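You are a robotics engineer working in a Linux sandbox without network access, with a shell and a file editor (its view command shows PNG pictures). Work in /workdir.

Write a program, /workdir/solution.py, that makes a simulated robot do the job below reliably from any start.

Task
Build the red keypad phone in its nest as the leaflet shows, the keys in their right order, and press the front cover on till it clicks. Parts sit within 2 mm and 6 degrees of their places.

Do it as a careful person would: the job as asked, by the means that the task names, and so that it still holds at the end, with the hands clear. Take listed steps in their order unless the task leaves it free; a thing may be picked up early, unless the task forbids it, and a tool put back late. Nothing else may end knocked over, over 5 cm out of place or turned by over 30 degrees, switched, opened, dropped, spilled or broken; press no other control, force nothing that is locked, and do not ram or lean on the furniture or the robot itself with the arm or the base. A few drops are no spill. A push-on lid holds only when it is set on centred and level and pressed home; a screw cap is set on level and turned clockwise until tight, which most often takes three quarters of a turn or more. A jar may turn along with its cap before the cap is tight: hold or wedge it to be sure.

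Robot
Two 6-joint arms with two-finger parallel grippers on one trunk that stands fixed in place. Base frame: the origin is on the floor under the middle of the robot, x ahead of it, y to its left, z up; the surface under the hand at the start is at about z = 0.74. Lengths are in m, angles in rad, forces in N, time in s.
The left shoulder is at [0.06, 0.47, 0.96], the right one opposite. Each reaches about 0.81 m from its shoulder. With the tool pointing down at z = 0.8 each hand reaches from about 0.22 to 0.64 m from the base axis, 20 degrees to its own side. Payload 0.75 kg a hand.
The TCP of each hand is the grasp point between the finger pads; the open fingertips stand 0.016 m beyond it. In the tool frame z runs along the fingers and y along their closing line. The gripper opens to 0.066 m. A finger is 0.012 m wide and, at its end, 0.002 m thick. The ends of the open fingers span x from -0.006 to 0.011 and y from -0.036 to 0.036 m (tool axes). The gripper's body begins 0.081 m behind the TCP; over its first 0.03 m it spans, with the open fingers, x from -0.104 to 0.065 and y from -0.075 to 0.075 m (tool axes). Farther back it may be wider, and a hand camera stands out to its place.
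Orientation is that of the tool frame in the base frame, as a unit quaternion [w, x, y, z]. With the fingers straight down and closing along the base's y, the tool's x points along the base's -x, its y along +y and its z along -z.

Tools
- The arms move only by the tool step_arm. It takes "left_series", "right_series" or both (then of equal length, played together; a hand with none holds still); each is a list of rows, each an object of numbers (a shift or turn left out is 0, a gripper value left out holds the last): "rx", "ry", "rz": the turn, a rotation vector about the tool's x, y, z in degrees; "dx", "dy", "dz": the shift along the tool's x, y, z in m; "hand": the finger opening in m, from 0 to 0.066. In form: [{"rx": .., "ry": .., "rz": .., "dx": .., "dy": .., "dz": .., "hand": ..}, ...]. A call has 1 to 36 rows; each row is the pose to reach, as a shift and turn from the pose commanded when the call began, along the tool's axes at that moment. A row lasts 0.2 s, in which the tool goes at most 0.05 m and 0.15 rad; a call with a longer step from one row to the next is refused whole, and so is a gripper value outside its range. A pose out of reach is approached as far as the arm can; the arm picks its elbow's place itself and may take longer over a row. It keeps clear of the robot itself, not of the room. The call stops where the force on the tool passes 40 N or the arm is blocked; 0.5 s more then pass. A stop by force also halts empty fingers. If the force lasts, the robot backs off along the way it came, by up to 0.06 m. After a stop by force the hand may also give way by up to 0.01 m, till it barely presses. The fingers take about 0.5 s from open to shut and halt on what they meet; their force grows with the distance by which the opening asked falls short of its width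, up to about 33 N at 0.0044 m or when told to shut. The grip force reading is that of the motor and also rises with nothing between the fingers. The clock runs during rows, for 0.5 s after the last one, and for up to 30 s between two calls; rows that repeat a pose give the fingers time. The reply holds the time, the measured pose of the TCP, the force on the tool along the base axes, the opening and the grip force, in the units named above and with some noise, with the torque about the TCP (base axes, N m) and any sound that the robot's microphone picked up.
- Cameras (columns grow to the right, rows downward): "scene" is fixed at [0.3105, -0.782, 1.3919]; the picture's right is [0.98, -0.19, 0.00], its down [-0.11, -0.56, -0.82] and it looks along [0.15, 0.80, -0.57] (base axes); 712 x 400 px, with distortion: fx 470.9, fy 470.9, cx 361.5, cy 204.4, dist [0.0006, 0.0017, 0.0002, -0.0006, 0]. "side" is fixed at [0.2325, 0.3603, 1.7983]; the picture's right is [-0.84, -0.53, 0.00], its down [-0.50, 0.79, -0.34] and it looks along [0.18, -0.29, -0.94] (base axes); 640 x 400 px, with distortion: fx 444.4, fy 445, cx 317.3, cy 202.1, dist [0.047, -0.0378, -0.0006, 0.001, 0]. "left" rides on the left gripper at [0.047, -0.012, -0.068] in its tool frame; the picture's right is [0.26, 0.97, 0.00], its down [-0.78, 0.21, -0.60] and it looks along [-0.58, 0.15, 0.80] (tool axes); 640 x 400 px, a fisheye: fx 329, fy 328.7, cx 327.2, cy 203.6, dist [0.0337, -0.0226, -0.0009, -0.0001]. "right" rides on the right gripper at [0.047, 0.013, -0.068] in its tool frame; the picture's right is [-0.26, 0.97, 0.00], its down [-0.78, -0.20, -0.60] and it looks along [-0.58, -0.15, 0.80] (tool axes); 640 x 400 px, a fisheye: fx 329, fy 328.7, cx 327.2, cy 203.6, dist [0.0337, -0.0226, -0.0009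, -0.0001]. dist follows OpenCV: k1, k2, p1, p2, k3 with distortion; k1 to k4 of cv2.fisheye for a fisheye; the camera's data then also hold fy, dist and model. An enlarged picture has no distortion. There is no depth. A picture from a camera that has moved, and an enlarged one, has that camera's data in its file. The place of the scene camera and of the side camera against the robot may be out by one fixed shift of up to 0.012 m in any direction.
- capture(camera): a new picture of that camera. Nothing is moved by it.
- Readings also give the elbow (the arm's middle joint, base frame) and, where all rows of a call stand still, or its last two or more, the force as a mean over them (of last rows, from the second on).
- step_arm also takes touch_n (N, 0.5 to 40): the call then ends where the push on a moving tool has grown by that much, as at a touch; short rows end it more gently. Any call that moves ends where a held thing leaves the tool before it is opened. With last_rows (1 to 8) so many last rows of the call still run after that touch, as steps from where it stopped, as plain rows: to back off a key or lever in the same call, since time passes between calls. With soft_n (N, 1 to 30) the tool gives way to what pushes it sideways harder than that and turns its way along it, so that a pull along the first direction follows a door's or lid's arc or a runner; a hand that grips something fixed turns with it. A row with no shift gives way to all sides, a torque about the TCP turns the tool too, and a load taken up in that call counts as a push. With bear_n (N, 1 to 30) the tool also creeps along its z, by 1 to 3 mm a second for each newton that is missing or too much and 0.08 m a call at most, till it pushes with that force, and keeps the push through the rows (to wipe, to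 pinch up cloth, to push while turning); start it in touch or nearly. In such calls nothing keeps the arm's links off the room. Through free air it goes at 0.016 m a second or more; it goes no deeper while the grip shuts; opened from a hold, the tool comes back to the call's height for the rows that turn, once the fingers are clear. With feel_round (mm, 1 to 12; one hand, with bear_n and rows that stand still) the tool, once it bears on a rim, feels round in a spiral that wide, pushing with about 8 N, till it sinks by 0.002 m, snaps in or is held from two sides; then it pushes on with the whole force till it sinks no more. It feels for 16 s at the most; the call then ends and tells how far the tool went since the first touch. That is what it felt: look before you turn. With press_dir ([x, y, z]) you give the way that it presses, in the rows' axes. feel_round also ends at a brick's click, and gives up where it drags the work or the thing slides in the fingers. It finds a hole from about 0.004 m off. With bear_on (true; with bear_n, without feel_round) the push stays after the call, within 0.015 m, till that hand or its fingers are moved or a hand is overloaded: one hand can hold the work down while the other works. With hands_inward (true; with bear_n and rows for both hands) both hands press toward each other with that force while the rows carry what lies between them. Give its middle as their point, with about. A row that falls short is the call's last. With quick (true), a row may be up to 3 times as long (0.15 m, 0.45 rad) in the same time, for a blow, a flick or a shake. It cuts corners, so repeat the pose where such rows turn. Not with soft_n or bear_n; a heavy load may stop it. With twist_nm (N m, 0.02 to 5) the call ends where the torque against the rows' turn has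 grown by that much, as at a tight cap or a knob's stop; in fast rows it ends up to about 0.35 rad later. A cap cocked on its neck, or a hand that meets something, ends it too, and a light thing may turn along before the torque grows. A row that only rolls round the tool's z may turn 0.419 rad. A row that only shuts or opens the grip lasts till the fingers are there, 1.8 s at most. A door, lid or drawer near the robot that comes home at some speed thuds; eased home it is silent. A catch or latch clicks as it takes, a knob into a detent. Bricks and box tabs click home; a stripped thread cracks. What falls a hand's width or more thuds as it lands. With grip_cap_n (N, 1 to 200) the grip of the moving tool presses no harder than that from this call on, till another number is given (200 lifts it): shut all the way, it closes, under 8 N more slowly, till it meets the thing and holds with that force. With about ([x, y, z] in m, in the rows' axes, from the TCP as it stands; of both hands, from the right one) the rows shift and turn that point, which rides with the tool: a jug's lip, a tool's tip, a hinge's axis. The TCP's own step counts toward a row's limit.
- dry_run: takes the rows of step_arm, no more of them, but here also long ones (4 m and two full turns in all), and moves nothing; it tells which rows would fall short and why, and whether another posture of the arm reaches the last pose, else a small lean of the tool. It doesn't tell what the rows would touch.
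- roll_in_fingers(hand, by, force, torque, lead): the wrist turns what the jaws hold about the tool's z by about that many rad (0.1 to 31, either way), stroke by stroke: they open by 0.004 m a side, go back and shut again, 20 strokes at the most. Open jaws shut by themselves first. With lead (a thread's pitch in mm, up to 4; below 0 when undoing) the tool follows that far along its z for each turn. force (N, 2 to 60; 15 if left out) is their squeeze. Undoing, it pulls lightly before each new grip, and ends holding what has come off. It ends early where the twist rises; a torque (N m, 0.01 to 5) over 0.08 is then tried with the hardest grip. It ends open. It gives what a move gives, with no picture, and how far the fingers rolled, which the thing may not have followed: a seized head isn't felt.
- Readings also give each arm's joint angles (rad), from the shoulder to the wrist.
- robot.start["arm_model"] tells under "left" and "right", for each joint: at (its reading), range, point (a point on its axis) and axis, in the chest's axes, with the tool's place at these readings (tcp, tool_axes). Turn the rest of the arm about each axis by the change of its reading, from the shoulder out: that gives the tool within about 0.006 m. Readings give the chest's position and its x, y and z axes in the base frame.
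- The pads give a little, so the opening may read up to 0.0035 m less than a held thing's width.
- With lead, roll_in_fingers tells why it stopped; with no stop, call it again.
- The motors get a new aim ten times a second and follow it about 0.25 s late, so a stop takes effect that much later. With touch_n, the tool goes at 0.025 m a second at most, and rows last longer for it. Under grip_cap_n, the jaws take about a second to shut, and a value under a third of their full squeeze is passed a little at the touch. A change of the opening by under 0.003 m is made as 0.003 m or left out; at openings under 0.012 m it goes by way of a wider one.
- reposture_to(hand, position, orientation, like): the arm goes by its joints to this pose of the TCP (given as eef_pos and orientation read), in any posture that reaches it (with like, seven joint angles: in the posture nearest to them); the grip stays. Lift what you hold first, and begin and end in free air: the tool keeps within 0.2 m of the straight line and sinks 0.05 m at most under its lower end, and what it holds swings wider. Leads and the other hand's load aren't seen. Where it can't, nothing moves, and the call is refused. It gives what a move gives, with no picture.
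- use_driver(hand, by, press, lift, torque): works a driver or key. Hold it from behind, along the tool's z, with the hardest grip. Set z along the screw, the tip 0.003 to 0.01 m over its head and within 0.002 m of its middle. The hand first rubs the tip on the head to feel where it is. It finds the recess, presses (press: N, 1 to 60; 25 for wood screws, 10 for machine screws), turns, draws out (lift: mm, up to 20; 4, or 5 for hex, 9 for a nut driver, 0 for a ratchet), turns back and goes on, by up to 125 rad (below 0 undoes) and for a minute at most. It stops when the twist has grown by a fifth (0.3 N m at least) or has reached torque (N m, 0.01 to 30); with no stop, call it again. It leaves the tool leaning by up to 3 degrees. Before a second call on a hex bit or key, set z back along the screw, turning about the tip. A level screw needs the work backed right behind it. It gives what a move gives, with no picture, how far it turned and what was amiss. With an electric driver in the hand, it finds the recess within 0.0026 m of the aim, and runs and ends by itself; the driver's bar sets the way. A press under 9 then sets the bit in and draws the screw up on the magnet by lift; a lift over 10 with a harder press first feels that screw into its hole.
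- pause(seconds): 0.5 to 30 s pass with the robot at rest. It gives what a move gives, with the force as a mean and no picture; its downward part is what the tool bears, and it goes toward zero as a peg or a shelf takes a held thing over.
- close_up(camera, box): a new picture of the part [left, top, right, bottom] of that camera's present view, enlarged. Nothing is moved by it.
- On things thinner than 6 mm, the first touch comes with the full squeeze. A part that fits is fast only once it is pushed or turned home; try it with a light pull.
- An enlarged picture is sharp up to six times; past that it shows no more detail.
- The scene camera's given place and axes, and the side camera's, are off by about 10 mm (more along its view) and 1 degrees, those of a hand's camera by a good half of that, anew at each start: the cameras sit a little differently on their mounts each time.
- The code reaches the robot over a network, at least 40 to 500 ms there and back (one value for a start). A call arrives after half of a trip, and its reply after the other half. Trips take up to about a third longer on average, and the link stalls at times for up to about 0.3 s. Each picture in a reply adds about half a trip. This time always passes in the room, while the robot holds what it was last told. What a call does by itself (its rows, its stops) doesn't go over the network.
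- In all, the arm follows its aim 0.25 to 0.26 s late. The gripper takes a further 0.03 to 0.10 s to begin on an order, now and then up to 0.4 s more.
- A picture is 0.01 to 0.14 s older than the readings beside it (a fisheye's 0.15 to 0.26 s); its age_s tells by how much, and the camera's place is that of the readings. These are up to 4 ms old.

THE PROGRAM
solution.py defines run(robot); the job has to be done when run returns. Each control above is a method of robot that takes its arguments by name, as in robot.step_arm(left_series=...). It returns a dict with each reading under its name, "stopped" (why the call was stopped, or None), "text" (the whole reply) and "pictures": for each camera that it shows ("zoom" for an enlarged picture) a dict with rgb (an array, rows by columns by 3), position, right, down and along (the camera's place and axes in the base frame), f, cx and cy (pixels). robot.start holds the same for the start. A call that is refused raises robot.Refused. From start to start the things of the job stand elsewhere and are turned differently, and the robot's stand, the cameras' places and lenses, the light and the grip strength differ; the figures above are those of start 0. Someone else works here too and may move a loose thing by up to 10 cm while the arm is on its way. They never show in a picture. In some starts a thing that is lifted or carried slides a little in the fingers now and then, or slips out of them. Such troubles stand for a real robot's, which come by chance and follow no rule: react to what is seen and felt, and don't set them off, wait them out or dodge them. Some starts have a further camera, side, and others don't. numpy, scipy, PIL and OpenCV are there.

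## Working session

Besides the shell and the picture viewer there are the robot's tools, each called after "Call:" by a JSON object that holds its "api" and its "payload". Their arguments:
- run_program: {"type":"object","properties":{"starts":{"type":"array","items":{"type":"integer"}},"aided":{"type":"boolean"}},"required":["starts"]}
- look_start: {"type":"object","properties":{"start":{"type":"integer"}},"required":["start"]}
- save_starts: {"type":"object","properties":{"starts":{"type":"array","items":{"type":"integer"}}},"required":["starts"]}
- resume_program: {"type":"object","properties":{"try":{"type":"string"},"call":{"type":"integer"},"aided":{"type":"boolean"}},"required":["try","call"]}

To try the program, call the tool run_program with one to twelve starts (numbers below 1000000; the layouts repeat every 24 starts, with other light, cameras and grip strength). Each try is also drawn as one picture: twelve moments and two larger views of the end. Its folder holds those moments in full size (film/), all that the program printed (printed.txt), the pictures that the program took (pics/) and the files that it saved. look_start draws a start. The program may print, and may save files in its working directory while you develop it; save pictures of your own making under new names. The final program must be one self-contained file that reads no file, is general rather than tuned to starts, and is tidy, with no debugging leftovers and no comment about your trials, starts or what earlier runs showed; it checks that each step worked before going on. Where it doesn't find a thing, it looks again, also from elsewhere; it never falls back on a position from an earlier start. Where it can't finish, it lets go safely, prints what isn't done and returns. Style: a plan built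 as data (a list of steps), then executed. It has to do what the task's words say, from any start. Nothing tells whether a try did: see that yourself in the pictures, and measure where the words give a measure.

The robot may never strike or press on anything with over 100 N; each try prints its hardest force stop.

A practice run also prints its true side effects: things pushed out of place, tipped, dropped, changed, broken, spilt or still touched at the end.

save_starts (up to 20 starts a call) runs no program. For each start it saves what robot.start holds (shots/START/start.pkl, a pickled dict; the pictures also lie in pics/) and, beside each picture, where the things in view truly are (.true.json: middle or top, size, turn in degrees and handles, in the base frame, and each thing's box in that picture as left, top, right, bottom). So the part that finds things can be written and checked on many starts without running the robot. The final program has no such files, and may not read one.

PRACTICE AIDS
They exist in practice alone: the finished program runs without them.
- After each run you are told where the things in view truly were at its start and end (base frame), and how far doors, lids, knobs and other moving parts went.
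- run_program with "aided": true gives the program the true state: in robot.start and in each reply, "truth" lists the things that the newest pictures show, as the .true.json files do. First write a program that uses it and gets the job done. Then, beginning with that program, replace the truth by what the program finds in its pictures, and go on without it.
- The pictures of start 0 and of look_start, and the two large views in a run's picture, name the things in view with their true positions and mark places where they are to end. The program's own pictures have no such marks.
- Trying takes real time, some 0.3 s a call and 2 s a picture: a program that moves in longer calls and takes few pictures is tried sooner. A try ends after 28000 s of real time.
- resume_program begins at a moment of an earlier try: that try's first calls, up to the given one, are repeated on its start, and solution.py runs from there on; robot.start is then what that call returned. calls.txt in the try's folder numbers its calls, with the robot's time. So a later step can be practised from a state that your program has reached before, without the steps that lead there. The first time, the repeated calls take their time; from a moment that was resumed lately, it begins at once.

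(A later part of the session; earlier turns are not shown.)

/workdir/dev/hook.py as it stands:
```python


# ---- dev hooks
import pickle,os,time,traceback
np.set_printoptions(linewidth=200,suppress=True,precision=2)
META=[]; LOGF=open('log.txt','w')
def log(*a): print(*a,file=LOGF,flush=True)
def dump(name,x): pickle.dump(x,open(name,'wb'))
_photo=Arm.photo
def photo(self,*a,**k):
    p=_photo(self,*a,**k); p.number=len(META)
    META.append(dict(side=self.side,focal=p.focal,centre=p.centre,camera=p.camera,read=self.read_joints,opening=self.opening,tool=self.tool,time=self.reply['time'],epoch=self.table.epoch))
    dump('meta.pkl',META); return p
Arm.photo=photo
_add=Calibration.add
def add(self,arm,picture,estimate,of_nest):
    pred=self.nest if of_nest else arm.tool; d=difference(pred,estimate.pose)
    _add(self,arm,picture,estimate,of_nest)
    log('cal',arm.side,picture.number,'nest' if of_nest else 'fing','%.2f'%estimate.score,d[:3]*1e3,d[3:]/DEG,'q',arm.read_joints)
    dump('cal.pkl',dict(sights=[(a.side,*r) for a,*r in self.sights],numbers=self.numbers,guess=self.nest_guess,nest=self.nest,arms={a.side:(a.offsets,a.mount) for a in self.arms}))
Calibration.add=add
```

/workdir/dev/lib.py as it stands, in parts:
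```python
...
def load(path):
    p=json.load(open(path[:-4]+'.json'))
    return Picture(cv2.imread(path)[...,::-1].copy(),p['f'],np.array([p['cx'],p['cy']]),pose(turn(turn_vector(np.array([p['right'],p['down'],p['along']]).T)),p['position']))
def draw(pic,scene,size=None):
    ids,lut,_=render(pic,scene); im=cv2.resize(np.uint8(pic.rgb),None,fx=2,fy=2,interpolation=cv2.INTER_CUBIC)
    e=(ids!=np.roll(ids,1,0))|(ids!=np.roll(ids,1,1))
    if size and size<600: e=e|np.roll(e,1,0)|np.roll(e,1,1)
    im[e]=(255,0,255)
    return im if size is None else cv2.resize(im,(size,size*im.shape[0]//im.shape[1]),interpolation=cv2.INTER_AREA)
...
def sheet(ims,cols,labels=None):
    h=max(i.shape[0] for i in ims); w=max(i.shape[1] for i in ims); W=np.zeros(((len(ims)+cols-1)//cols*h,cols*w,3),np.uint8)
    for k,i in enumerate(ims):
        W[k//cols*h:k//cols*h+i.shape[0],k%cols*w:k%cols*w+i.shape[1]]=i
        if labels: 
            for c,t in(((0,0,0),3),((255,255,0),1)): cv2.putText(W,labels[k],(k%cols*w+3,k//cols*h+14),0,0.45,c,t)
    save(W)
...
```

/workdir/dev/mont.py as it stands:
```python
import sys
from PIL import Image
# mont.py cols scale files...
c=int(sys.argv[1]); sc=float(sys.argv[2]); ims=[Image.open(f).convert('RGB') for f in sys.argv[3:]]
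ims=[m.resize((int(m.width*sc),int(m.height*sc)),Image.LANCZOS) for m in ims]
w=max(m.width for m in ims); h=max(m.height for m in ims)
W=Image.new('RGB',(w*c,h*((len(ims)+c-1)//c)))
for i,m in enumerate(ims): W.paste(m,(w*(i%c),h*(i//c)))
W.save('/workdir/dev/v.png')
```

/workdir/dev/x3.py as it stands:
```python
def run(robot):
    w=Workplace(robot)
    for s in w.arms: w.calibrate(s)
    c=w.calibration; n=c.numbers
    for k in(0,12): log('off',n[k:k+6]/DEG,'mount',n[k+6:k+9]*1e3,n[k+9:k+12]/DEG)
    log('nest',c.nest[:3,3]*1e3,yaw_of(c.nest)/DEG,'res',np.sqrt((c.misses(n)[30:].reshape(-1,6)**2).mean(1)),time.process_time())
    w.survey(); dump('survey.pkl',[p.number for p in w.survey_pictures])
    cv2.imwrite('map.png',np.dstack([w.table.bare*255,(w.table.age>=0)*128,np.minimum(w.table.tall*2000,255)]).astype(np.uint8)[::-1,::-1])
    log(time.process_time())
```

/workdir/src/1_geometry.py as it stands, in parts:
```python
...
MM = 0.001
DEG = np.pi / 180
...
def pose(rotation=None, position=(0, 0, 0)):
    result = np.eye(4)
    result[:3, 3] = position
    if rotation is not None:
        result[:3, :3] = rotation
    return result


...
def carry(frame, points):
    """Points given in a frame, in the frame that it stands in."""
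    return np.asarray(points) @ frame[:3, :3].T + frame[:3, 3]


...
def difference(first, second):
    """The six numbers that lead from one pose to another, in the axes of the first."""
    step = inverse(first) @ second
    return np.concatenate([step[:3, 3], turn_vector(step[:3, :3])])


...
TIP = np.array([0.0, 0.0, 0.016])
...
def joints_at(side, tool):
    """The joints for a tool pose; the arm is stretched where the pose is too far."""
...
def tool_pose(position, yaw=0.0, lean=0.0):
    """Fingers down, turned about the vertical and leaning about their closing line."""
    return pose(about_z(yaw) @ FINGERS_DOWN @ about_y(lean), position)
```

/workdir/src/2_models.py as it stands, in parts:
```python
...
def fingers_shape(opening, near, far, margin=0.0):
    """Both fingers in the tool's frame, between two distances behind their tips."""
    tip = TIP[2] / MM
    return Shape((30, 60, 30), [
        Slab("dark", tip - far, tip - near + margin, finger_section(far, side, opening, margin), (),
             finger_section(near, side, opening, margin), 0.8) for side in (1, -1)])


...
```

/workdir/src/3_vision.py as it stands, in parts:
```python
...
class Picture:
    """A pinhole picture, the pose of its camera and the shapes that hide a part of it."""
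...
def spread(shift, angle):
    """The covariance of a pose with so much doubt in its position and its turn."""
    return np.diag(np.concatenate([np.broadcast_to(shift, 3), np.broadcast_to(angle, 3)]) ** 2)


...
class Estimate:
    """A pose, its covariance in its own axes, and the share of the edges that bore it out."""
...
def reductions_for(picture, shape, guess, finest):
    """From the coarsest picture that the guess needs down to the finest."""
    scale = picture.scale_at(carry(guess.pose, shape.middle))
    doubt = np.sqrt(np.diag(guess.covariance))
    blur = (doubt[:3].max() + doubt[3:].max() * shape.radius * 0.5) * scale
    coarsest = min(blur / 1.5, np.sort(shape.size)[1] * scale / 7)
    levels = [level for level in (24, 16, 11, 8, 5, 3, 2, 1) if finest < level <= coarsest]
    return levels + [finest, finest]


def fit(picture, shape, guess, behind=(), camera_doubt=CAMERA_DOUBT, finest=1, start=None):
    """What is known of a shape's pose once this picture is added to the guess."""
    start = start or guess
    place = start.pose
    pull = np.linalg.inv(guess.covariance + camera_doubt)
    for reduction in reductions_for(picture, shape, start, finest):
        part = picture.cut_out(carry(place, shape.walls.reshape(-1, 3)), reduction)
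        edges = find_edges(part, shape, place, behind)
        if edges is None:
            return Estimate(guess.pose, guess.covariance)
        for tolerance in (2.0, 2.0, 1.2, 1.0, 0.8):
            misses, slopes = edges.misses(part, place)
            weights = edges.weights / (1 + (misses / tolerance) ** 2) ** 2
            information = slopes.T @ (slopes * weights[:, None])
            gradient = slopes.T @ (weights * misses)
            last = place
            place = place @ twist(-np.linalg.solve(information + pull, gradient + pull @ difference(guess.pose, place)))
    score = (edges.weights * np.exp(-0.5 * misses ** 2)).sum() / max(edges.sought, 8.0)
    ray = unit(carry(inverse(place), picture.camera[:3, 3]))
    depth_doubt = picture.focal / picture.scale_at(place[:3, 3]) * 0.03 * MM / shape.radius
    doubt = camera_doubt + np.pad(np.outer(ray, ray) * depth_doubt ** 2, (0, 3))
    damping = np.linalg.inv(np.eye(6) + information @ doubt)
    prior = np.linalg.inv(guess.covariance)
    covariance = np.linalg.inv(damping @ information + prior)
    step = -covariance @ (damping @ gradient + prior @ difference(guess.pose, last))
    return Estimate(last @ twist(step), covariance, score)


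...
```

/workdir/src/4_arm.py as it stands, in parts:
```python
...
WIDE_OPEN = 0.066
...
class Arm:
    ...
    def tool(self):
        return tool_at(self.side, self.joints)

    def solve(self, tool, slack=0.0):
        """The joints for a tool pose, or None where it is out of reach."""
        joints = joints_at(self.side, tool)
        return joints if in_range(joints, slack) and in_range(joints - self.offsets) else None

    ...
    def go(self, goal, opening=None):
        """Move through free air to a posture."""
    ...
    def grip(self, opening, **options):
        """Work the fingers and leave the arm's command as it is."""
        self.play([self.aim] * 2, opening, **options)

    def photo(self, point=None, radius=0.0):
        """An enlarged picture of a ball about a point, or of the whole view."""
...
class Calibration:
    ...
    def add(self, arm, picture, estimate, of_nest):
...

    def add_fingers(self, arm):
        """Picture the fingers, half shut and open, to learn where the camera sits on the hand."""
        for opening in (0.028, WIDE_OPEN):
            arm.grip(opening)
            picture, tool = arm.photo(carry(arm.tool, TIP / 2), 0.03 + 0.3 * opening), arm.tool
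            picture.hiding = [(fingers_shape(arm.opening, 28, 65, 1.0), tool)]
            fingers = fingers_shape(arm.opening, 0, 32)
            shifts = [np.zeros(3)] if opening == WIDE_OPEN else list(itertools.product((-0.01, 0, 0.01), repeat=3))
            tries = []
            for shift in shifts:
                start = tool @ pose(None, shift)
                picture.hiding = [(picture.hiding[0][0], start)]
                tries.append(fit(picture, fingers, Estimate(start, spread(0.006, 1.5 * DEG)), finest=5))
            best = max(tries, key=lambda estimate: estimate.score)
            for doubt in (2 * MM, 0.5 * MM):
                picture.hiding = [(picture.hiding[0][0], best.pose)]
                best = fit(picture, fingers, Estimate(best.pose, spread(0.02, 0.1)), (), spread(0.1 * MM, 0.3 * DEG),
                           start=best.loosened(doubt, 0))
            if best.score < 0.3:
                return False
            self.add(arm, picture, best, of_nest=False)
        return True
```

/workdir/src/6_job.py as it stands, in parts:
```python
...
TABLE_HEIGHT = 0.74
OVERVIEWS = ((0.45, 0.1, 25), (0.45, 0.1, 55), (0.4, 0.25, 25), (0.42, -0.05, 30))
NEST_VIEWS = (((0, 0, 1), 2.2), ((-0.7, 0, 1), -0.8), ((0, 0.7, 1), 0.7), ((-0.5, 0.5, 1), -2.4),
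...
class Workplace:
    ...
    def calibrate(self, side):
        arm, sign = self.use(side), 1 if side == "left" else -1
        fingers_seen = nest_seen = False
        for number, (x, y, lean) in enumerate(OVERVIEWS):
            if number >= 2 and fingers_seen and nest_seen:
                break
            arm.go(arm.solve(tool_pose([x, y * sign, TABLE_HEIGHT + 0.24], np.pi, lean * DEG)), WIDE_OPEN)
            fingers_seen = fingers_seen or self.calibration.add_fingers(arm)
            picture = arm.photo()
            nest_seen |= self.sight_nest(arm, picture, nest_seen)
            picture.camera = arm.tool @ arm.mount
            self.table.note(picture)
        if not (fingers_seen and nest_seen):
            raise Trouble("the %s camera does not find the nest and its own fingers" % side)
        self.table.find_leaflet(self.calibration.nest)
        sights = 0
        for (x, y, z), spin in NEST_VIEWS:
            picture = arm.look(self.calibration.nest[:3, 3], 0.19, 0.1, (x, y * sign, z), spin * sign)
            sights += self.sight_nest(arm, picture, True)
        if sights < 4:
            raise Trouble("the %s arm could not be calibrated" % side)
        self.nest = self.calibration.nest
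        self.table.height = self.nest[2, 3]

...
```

```bash
cd /workdir && wc -l src/*; cat runs/016_start0/log.txt runs/016_start12/log.txt; python3 dev/mont.py 8 0.3 $(ls runs/016_start12/pics/*_zoom.png)
```

```text
  166 src/1_geometry.py
  262 src/2_models.py
  398 src/3_vision.py
  406 src/4_arm.py
   78 src/6_job.py
 1310 total
cal right 4 fing 0.96 [ 16.18   2.95 -11.13] [ 0.06 -0.34 -0.52] q [ 0.71 -0.01  1.93 -0.35  0.92 -2.25]
cal right 5 fing 0.89 [-0.08  0.08  0.25] [ 0.4  -0.29  0.06] q [ 0.72 -0.01  1.93 -0.35  0.92 -2.25]
cal right 0 fing 0.92 [ 5.25  2.32 -7.37] [-0.59  0.37 -0.64] q [ 0.88  0.44  1.28 -0.36  1.16 -2.16]
cal right 1 fing 0.87 [-0.01 -0.01 -0.01] [-0.05  0.09  0.21] q [ 0.88  0.44  1.28 -0.36  1.16 -2.16]
cal right 2 nest 0.79 [0.   0.   9.18] [ 2.19  1.93 -0.04] q [ 0.88  0.44  1.28 -0.36  1.16 -2.16]
cal right 3 nest 0.85 [-9.93 -9.66  7.71] [1.2  2.52 1.55] q [ 1.02  0.37  1.65 -1.12  0.88 -1.47]
cal right 4 nest 0.78 [ 2.18 -3.24 -3.98] [-0.19  1.2  -0.25] q [ 0.97  0.9   0.94 -0.55  0.88 -2.03]
cal right 5 nest 0.72 [3.28 5.21 1.18] [-0.19 -0.22 -0.24] q [ 0.87  0.9   0.89 -0.    0.92  1.43]
cal right 6 nest 0.71 [-1.69 -2.66  0.27] [ 0.7  -0.57 -0.71] q [ 0.8   0.9   0.91 -0.07  0.92 -1.76]
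cal right 7 nest 0.75 [ 2.   -0.07 -0.93] [0.19 0.31 0.11] q [0.81 0.77 1.28 0.1  0.43 2.68]
cal right 8 nest 0.72 [-0.68 -0.13 -0.42] [ 0.83 -0.05  0.01] q [ 1.15  1.03  0.9  -1.03  1.07 -1.55]
cal right 9 nest 0.79 [ 0.17 -1.24  0.16] [ 0.58 -0.39 -0.24] q [ 0.85  0.91  0.91 -0.21  0.86 -2.36]
cal right 10 nest 0.70 [1.14 0.61 0.15] [0.24 0.5  0.38] q [ 1.03  0.79  1.38 -1.12  0.48 -2.41]
cal left 11 fing 0.94 [-3.34 -0.52  0.29] [ 0.24 -0.28  0.95] q [-0.88  0.44  1.27  0.36  1.16  2.16]
cal left 12 fing 0.97 [-0.15  0.06  0.29] [ 0.12 -0.02 -0.12] q [-0.88  0.44  1.27  0.36  1.16  2.16]
cal left 13 nest 0.87 [-5.03 29.36  5.93] [ 4.85  5.19 -4.45] q [-0.88  0.44  1.27  0.36  1.16  2.16]
cal left 14 nest 0.88 [8.86 3.24 5.62] [ 2.69  2.78 -2.42] q [-1.02  0.36  1.65  1.17  0.88  1.49]
cal left 15 nest 0.88 [-1.89 -1.16  1.3 ] [ 0.19 -0.22  0.1 ] q [-0.88  0.96  0.81  0.39  1.09  2.65]
cal left 16 nest 0.71 [-0.59  5.19  1.54] [-0.47  0.5   0.26] q [-0.81  0.93  0.88  0.09  1.1  -0.95]
cal left 17 nest 0.70 [ 2.5  -2.85  0.74] [0.54 1.25 0.5 ] q [-0.75  0.93  0.86  0.1   1.12  1.61]
cal left 18 nest 0.76 [-2.61  0.74 -0.76] [ 0.11 -0.35  0.06] q [-0.8   0.75  1.3   0.12  0.59 -2.36]
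cal left 19 nest 0.71 [ 1.31 -0.49 -1.46] [0.79 0.48 0.12] q [-1.12  1.01  0.98  1.08  1.16  1.33]
cal left 20 nest 0.76 [-0.3  -1.83  0.06] [0.44 0.55 0.06] q [-0.76  0.99  0.75  0.1   1.14  2.74]
cal left 21 nest 0.70 [-1.05 -0.37 -0.83] [ 0.08 -0.09 -0.16] q [-0.97  0.7   1.6   1.42  0.41  2.31]
off [-1.58 -0.33  0.8   1.5   1.04 -3.37] mount [-0.8  -1.05  8.51] [-0.24 -0.29  0.12]
off [ 1.9  -0.06 -0.29 -6.62 -0.68 -0.49] mount [ 1.35 -4.   -3.94] [ 0.13  0.44 -0.48]
nest [537.87  20.15 738.26] -90.56100719252701 res [4.42 4.39 1.01 1.1  1.21 4.01 2.85 1.83 1.78 1.94 1.57 9.38 9.32 1.22 1.38 1.09 1.64 2.9  1.55 1.76 2.25 1.07] 10.377312727
13.283068976
```

View /workdir/dev/v.png

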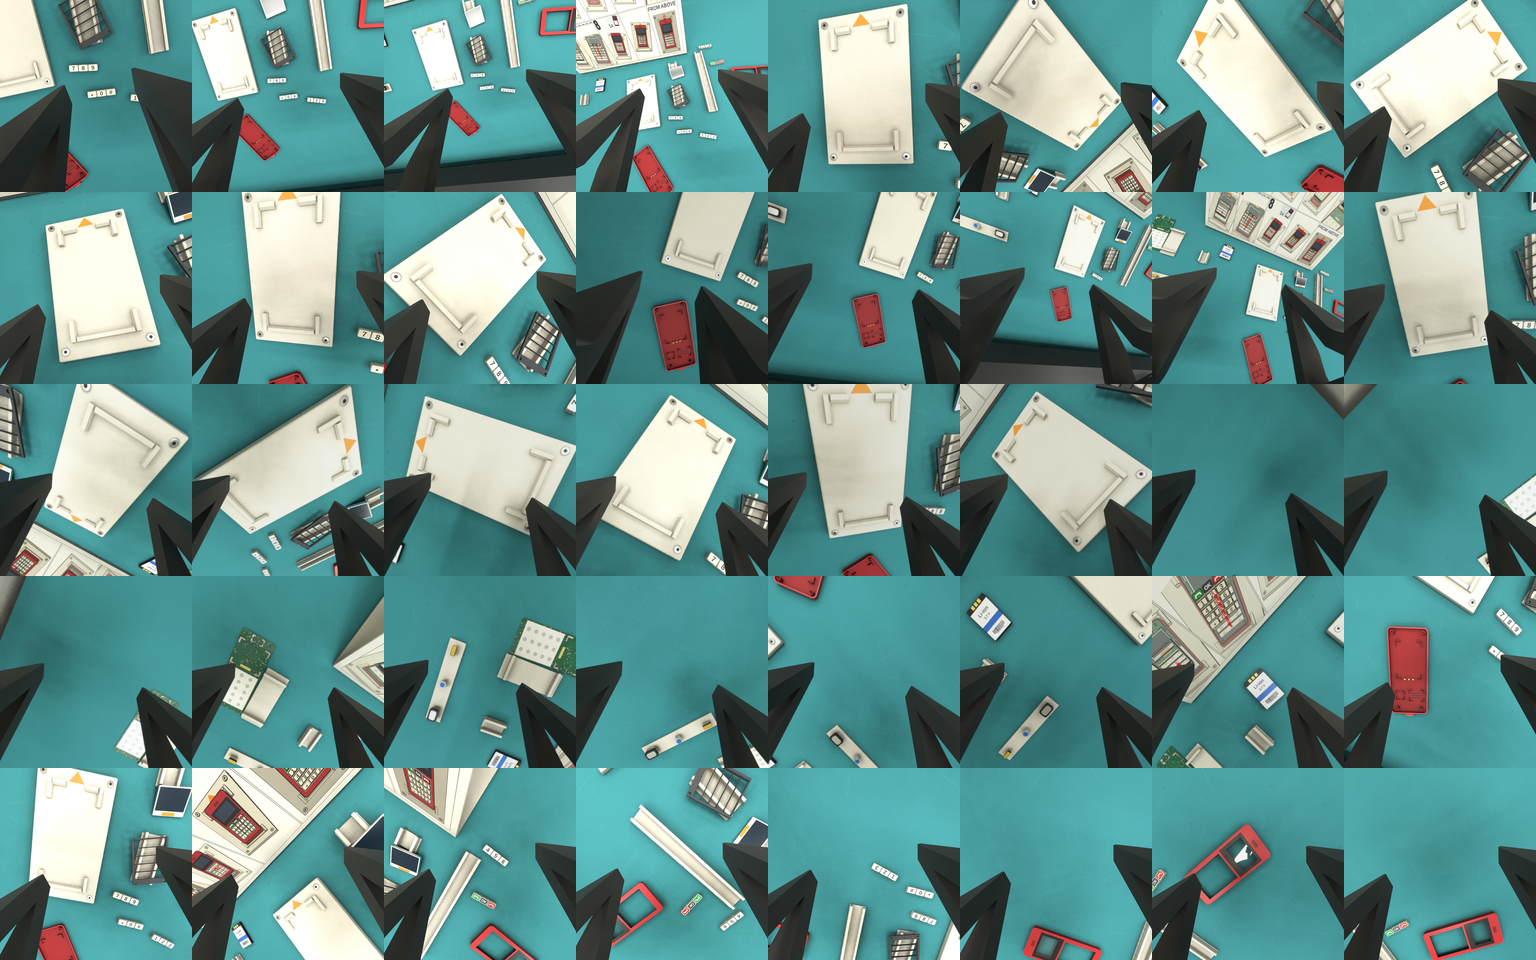

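```bash
export OMP_NUM_THREADS=1 OPENBLAS_NUM_THREADS=1; cd /workdir/dev; cat >> lib.py <<'E'
def pics(run):
    d='/workdir/runs/'+run; M=pickle.load(open(d+'/meta.pkl','rb')); F=sorted(glob.glob(d+'/pics/*_zoom.png'),key=lambda f:int(os.path.basename(f).split('_')[0]))
    def get(i):
        m=M[i]; p=Picture(cv2.imread(F[i])[...,::-1].copy(),m['focal'],m['centre'],m['camera'],[(fingers_shape(m['opening'],0,65,0.5),m['tool'])]); p.meta=m; p.number=i; return p
    return get,M
E
python3 - <<'E'
from lib import *
get,M=pics('016_start0'); ims=[]
for i in(0,2,4):
    p=get(i); tool=p.meta['tool']; o=p.meta['opening']; fingers=fingers_shape(o,0,32); H=fingers_shape(o,28,65,1.0); R=[]; t=time.time()
    for shift in itertools.product((-0.015,-.005,.005,0.015),repeat=3):
        s=tool@pose(None,shift); p.hiding=[(H,s)]; e=fit(p,fingers,Estimate(s,spread(0.006,1.5*DEG)),finest=5); R.append((e.score,shift,difference(tool,e.pose)[:3]*1e3,e))
    R.sort(key=lambda r:-r[0]); print(o,time.time()-t,[(round(r[0],2),r[2].round()) for r in R[:7]])
    p.hiding=[]; ims.append(draw(p,[(fingers,R[0][3].pose)],450))
sheet(ims,3)
E
```

```text
0.028 0.20732474327087402 [(np.float64(0.95), array([ 16.,   3., -12.])), (np.float64(0.35), array([ -2.,  -6., -13.])), (np.float64(0.34), array([  4.,  -2., -15.])), (np.float64(0.28), array([  4.,   6., -14.])), (np.float64(0.2), array([ -2.,   7., -13.])), (np.float64(0.19), array([-8., -9., -2.])), (np.float64(0.18), array([ -9.,  -9., -12.]))]
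0.028 0.13859343528747559 [(np.float64(0.37), array([  4.,  -3., -13.])), (np.float64(0.33), array([ -2.,  -6., -13.])), (np.float64(0.3), array([  6.,   5., -18.])), (np.float64(0.22), array([-17.,   9.,  -5.])), (np.float64(0.2), array([ -3.,   7., -15.])), (0.0, array([-15., -15., -15.])), (0.0, array([-15., -15.,  -5.]))]
0.028 0.18378710746765137 [(np.float64(0.97), array([ 16.,   3., -12.])), (np.float64(0.34), array([  4.,  -2., -14.])), (np.float64(0.3), array([ -2.,  -5., -13.])), (np.float64(0.25), array([  4.,   6., -14.])), (np.float64(0.21), array([ -4.,   7., -14.])), (np.float64(0.21), array([-10.,  -9., -13.])), (np.float64(0.2), array([-12.,   8.,  -3.]))]
```

```bash
export OMP_NUM_THREADS=1 OPENBLAS_NUM_THREADS=1; cd /workdir; python3 - <<'E'
s=open('/workdir/src/3_vision.py').read()
s=s.replace('''        if edges is None:
            return Estimate(guess.pose, guess.covariance)
''','''        if edges is None and reduction == finest:
            return Estimate(guess.pose, guess.covariance)
        if edges is None:
            continue
''').replace("for level in (24, 16, 11, 8, 5, 3, 2, 1)","for level in (16, 11, 8, 5, 3, 2, 1)")
open('/workdir/src/3_vision.py','w').write(s)
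s=open('/workdir/src/4_arm.py').read()
a=s.index('    def add_fingers')
s=s[:a]+'''    def add_fingers(self, arm):
        """Picture the fingers, half shut and open, to learn where the camera sits on the hand."""
        shifts = np.array(list(itertools.product((-0.016, -0.005, 0.005, 0.016), repeat=3)))
        for opening in (0.028, WIDE_OPEN):
            arm.grip(opening)
            picture, tool = arm.photo(carry(arm.tool, TIP / 2), 0.05), arm.tool
            fingers, roots = fingers_shape(arm.opening, 0, 32), fingers_shape(arm.opening, 28, 65, 1.0)

            def fit_from(start, doubt, finest):
                picture.hiding = [(roots, start)]
                return fit(picture, fingers, Estimate(start, spread(0.01, 1.5 * DEG if finest > 1 else 0.1)), (),
                           spread(0.1 * MM, 0.3 * DEG), finest, Estimate(start, spread(doubt, 0)))

            best = max((fit_from(tool @ pose(None, shift), 0.006, 5) for shift in shifts), key=lambda e: e.score)
            best = fit_from(fit_from(best.pose, 2 * MM, 1).pose, 0.5 * MM, 1)
            if best.score < 0.55:
                return False
            self.add(arm, picture, best, of_nest=False)
            shifts = shifts[:1] * 0
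        return True
'''
open('/workdir/src/4_arm.py','w').write(s)
s=open('/workdir/src/6_job.py').read()
s=s.replace("OVERVIEWS = ((0.45, 0.1, 25), (0.45, 0.1, 55), (0.4, 0.25, 25), (0.42, -0.05, 30))","OVERVIEWS = ((0.45, 0.1, 25), (0.45, 0.1, 55), (0.48, 0.22, 25), (0.42, 0.02, 35))")
s=s.replace("arm.go(arm.solve(tool_pose([x, y * sign, TABLE_HEIGHT + 0.24], np.pi, lean * DEG)), WIDE_OPEN)","arm.go(joints_at(side, tool_pose([x, y * sign, TABLE_HEIGHT + 0.24], np.pi, lean * DEG)), WIDE_OPEN)")
open('/workdir/src/6_job.py','w').write(s)
E
cd dev; python3 - <<'E'
from lib import *
for x,y,l in OVERVIEWS: print(joints_at('left',tool_pose([x,y,0.98],np.pi,l*DEG)))
get,M=pics('016_start0'); ims=[]
for i in(0,2,4):
    p=get(i); tool=p.meta['tool']; o=p.meta['opening']; fingers=fingers_shape(o,0,32); H=fingers_shape(o,28,65,1.0); R=[]; t=time.time()
    for shift in itertools.product((-0.016,-.005,.005,0.016),repeat=3):
        s=tool@pose(None,shift); p.hiding=[(H,s)]; e=fit(p,fingers,Estimate(s,spread(0.01,1.5*DEG)),finest=5,start=Estimate(s,spread(0.006,0))); R.append((e.score,shift,difference(tool,e.pose)[:3]*1e3,e))
    R.sort(key=lambda r:-r[0]); print(o,round(time.time()-t,2),[round(float(r[0]),2) for r in R[:10]],R[0][2])
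E
cd ..; dev/build.sh dev/hook.py dev/x3.py
```

```text
[-0.88  0.44  1.27  0.36  1.16  2.16]
[-1.02  0.36  1.64  1.12  0.89  1.48]
[-0.64  0.24  1.59  0.31  0.98  2.37]
[-1.07  0.58  1.11  0.57  1.2   1.93]
0.028 0.74 [0.95, 0.94, 0.86, 0.85, 0.71, 0.66, 0.57, 0.56, 0.54, 0.52] [ 16.43   3.07 -12.27]
0.028 0.66 [0.94, 0.92, 0.84, 0.83, 0.8, 0.69, 0.66, 0.65, 0.59, 0.55] [ 16.42   3.03 -12.15]
0.028 0.69 [0.97, 0.96, 0.9, 0.89, 0.86, 0.74, 0.66, 0.61, 0.59, 0.56] [ 16.37   3.13 -12.29]
```

Call:
{"api": "run_program", "payload": {"starts": [0,5,9,10,8], "aided": true}}

```text
start 0: the program ran to its end; ended at 215 s after 127 calls; force stops 0; side effects: none; picture: runs/017_start0/film.png
truly, at the start (base frame, m): red back shell middle [0.371, 0.086, 0.746], turned 10.0 degrees; white battery middle [0.564, 0.243, 0.743], turned -117.0 degrees; ringer speaker middle [0.49, 0.282, 0.753], turned -90.0 degrees; keypad board middle [0.591, 0.426, 0.748], turned -82.0 degrees; small display middle [0.632, -0.037, 0.753], turned -75.0 degrees; earpiece middle [0.49, 0.382, 0.753], turned -90.0 degrees; key frame middle [0.439, -0.035, 0.741], turned -70.0 degrees; call key row middle [0.611, -0.109, 0.752], turned -104.0 degrees; key row one to three middle [0.407, -0.105, 0.743], turned -115.0 degrees; key row four to six middle [0.652, -0.168, 0.743], turned -87.0 degrees; key row seven to nine middle [0.467, -0.126, 0.754], turned -92.0 degrees; star key row middle [0.493, -0.11, 0.752], turned -86.0 degrees; red front cover middle [0.631, -0.313, 0.744], turned -146.0 degrees
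truly, at the end (base frame, m): red back shell middle [0.371, 0.086, 0.746], turned 10.0 degrees; white battery middle [0.564, 0.243, 0.743], turned -117.0 degrees; ringer speaker middle [0.49, 0.282, 0.753], turned -90.0 degrees; keypad board middle [0.591, 0.426, 0.748], turned -82.0 degrees; small display middle [0.632, -0.037, 0.753], turned -75.0 degrees; earpiece middle [0.49, 0.382, 0.753], turned -90.0 degrees; key frame middle [0.439, -0.035, 0.741], turned -70.0 degrees; call key row middle [0.611, -0.109, 0.752], turned -104.0 degrees; key row one to three middle [0.407, -0.105, 0.743], turned -115.0 degrees; key row four to six middle [0.652, -0.168, 0.743], turned -87.0 degrees; key row seven to nine middle [0.467, -0.126, 0.754], turned -92.0 degrees; star key row middle [0.493, -0.11, 0.752], turned -86.0 degrees; red front cover middle [0.631, -0.313, 0.744], turned -146.0 degrees

start 5: the program ran to its end; ended at 245 s after 129 calls; force stops 0; side effects: none; picture: runs/017_start5/film.png
truly, at the start (base frame, m): red back shell middle [0.287, 0.192, 0.746], turned -33.0 degrees; white battery middle [0.631, 0.298, 0.743], turned -107.0 degrees; ringer speaker middle [0.49, 0.332, 0.753], turned -90.0 degrees; keypad board middle [0.614, 0.475, 0.749], turned -123.0 degrees; small display middle [0.61, 0.023, 0.748], turned -71.0 degrees; key frame middle [0.409, 0.033, 0.741], turned -121.0 degrees; call key row middle [0.593, -0.076, 0.754], turned -90.0 degrees; key row one to three middle [0.482, -0.072, 0.754], turned -89.0 degrees; key row four to six middle [0.67, -0.09, 0.744], turned -115.0 degrees; key row seven to nine middle [0.562, -0.063, 0.753], turned -91.0 degrees; star key row middle [0.436, -0.085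, 0.743], turned -104.0 degrees; red front cover middle [0.599, -0.201, 0.744], turned -38.0 degrees; jaw screw middle [0.42, -0.695, 0.755], turned -90.0 degrees; stubby screwdriver middle [0.33, -0.708, 0.756], turned -86.0 degrees; jaw screw middle [0.42, -0.731, 0.755], turned -90.0 degrees; blue holder jaw middle [0.525, -0.718, 0.748], turned 180.0 degrees
truly, at the end (base frame, m): red back shell middle [0.287, 0.192, 0.746], turned -33.0 degrees; white battery middle [0.631, 0.298, 0.743], turned -107.0 degrees; ringer speaker middle [0.49, 0.332, 0.753], turned -90.0 degrees; keypad board middle [0.614, 0.475, 0.749], turned -123.0 degrees; small display middle [0.61, 0.023, 0.748], turned -71.0 degrees; key frame middle [0.409, 0.033, 0.741], turned -121.0 degrees; call key row middle [0.593, -0.076, 0.754], turned -90.0 degrees; key row one to three middle [0.482, -0.072, 0.754], turned -89.0 degrees; key row four to six middle [0.67, -0.09, 0.744], turned -115.0 degrees; key row seven to nine middle [0.562, -0.063, 0.753], turned -91.0 degrees; star key row middle [0.436, -0.085, 0.743], turned -104.0 degrees; red front cover middle [0.599, -0.201, 0.744], turned -38.0 degrees; blue holder jaw middle [0.525, -0.718, 0.748], turned 180.0 degrees

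start 9: the program ran to its end; ended at 209 s after 130 calls; force stops 0; side effects: none; picture: runs/017_start9/film.png
truly, at the start (base frame, m): red back shell middle [0.328, 0.03, 0.746], turned 7.0 degrees; white battery middle [0.502, 0.157, 0.743], turned -89.0 degrees; ringer speaker middle [0.49, 0.232, 0.753], turned -90.0 degrees; vibration motor middle [0.49, 0.282, 0.753], turned -90.0 degrees; keypad board middle [0.572, 0.385, 0.747], turned -60.0 degrees; small display middle [0.658, -0.075, 0.749], turned -111.0 degrees; earpiece middle [0.49, 0.332, 0.753], turned -90.0 degrees; key frame middle [0.42, -0.07, 0.741], turned -66.0 degrees; call key row middle [0.599, -0.143, 0.743], turned -83.0 degrees; key row one to three middle [0.38, -0.174, 0.743], turned -104.0 degrees; key row four to six middle [0.68, -0.195, 0.743], turned -97.0 degrees; key row seven to nine middle [0.634, -0.198, 0.751], turned -97.0 degrees; star key row middle [0.554, -0.157, 0.751], turned -88.0 degrees; red front cover middle [0.699, -0.296, 0.744], turned -61.0 degrees
truly, at the end (base frame, m): red back shell middle [0.328, 0.03, 0.746], turned 7.0 degrees; white battery middle [0.502, 0.157, 0.743], turned -89.0 degrees; ringer speaker middle [0.49, 0.232, 0.753], turned -90.0 degrees; keypad board middle [0.572, 0.385, 0.747], turned -60.0 degrees; small display middle [0.658, -0.075, 0.749], turned -111.0 degrees; key frame middle [0.42, -0.07, 0.741], turned -66.0 degrees; call key row middle [0.599, -0.143, 0.743], turned -83.0 degrees; key row one to three middle [0.38, -0.174, 0.743], turned -104.0 degrees; key row four to six middle [0.68, -0.195, 0.743], turned -97.0 degrees; key row seven to nine middle [0.634, -0.198, 0.751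], turned -97.0 degrees; star key row middle [0.554, -0.157, 0.751], turned -88.0 degrees; red front cover middle [0.699, -0.296, 0.744], turned -61.0 degrees

start 10: the program ran to its end; ended at 235 s after 130 calls; force stops 0; side effects: none; picture: runs/017_start10/film.png
truly, at the start (base frame, m): red back shell middle [0.403, 0.154, 0.746], turned -47.0 degrees; white battery middle [0.624, 0.134, 0.743], turned -87.0 degrees; ringer speaker middle [0.49, 0.232, 0.753], turned -90.0 degrees; vibration motor middle [0.49, 0.282, 0.753], turned -90.0 degrees; keypad board middle [0.625, 0.304, 0.749], turned -99.0 degrees; small display middle [0.607, -0.081, 0.748], turned -75.0 degrees; earpiece middle [0.489, 0.351, 0.744], turned 90.0 degrees; key frame middle [0.417, -0.07, 0.741], turned -113.0 degrees; call key row middle [0.602, -0.161, 0.752], turned -90.0 degrees; key row one to three middle [0.383, -0.166, 0.743], turned -87.0 degrees; key row four to six middle [0.668, -0.123, 0.743], turned -88.0 degrees; key row seven to nine middle [0.481, -0.154, 0.75], turned -93.0 degrees; star key row middle [0.445, -0.184, 0.743], turned -70.0 degrees; red front cover middle [0.658, -0.274, 0.744], turned -72.0 degrees
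truly, at the end (base frame, m): red back shell middle [0.403, 0.154, 0.746], turned -47.0 degrees; white battery middle [0.624, 0.134, 0.743], turned -87.0 degrees; ringer speaker middle [0.49, 0.232, 0.753], turned -90.0 degrees; vibration motor middle [0.49, 0.282, 0.753], turned -90.0 degrees; keypad board middle [0.625, 0.304, 0.749], turned -99.0 degrees; small display middle [0.607, -0.081, 0.748], turned -75.0 degrees; key frame middle [0.417, -0.07, 0.741], turned -113.0 degrees; call key row middle [0.602, -0.161, 0.752], turned -90.0 degrees; key row one to three middle [0.383, -0.166, 0.743], turned -87.0 degrees; key row four to six middle [0.668, -0.123, 0.743], turned -88.0 degrees; key row seven to nine middle [0.481, -0.154, 0.75], turned -93.0 degrees; star key row middle [0.445, -0.184, 0.743], turned -70.0 degrees; red front cover middle [0.658, -0.274, 0.744], turned -72.0 degrees; leaflet middle [0.797, 0.037, 0.873], turned -92.0 degrees

start 8: the program ran to its end; ended at 213 s after 129 calls; force stops 0; side effects: none; picture: runs/017_start8/film.png
truly, at the start (base frame, m): red back shell middle [0.376, 0.142, 0.746], turned -131.0 degrees; white battery middle [0.661, 0.171, 0.743], turned -126.0 degrees; ringer speaker middle [0.49, 0.232, 0.753], turned -90.0 degrees; vibration motor middle [0.49, 0.282, 0.753], turned -90.0 degrees; keypad board middle [0.668, 0.329, 0.749], turned -79.0 degrees; small display middle [0.631, -0.112, 0.749], turned -56.0 degrees; earpiece middle [0.488, 0.341, 0.75], turned -90.0 degrees; key frame middle [0.52, -0.085, 0.752], turned -100.0 degrees; call key row middle [0.566, -0.236, 0.743], turned -99.0 degrees; key row one to three middle [0.455, -0.067, 0.743], turned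 -101.0 degrees; key row four to six middle [0.608, -0.241, 0.743], turned -94.0 degrees; key row seven to nine middle [0.661, -0.182, 0.754], turned -84.0 degrees; star key row middle [0.421, -0.091, 0.743], turned -74.0 degrees; red front cover middle [0.718, -0.288, 0.744], turned 82.0 degrees; jaw screw middle [0.42, -0.795, 0.755], turned -90.0 degrees; stubby screwdriver middle [0.33, -0.808, 0.756], turned -86.0 degrees
truly, at the end (base frame, m): red back shell middle [0.376, 0.142, 0.746], turned -131.0 degrees; white battery middle [0.661, 0.171, 0.743], turned -126.0 degrees; ringer speaker middle [0.49, 0.232, 0.753], turned -90.0 degrees; vibration motor middle [0.49, 0.282, 0.753], turned -90.0 degrees; keypad board middle [0.668, 0.329, 0.749], turned -79.0 degrees; small display middle [0.631, -0.112, 0.749], turned -56.0 degrees; earpiece middle [0.488, 0.341, 0.75], turned -90.0 degrees; key frame middle [0.52, -0.085, 0.752], turned -100.0 degrees; call key row middle [0.566, -0.236, 0.743], turned -99.0 degrees; key row one to three middle [0.455, -0.067, 0.743], turned -101.0 degrees; key row four to six middle [0.608, -0.241, 0.743], turned -94.0 degrees; key row seven to nine middle [0.661, -0.182, 0.754], turned -84.0 degrees; star key row middle [0.421, -0.091, 0.743], turned -74.0 degrees; red front cover middle [0.718, -0.288, 0.744], turned 82.0 degrees; leaflet middle [0.812, 0.055, 0.873], turned -91.0 degrees
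```

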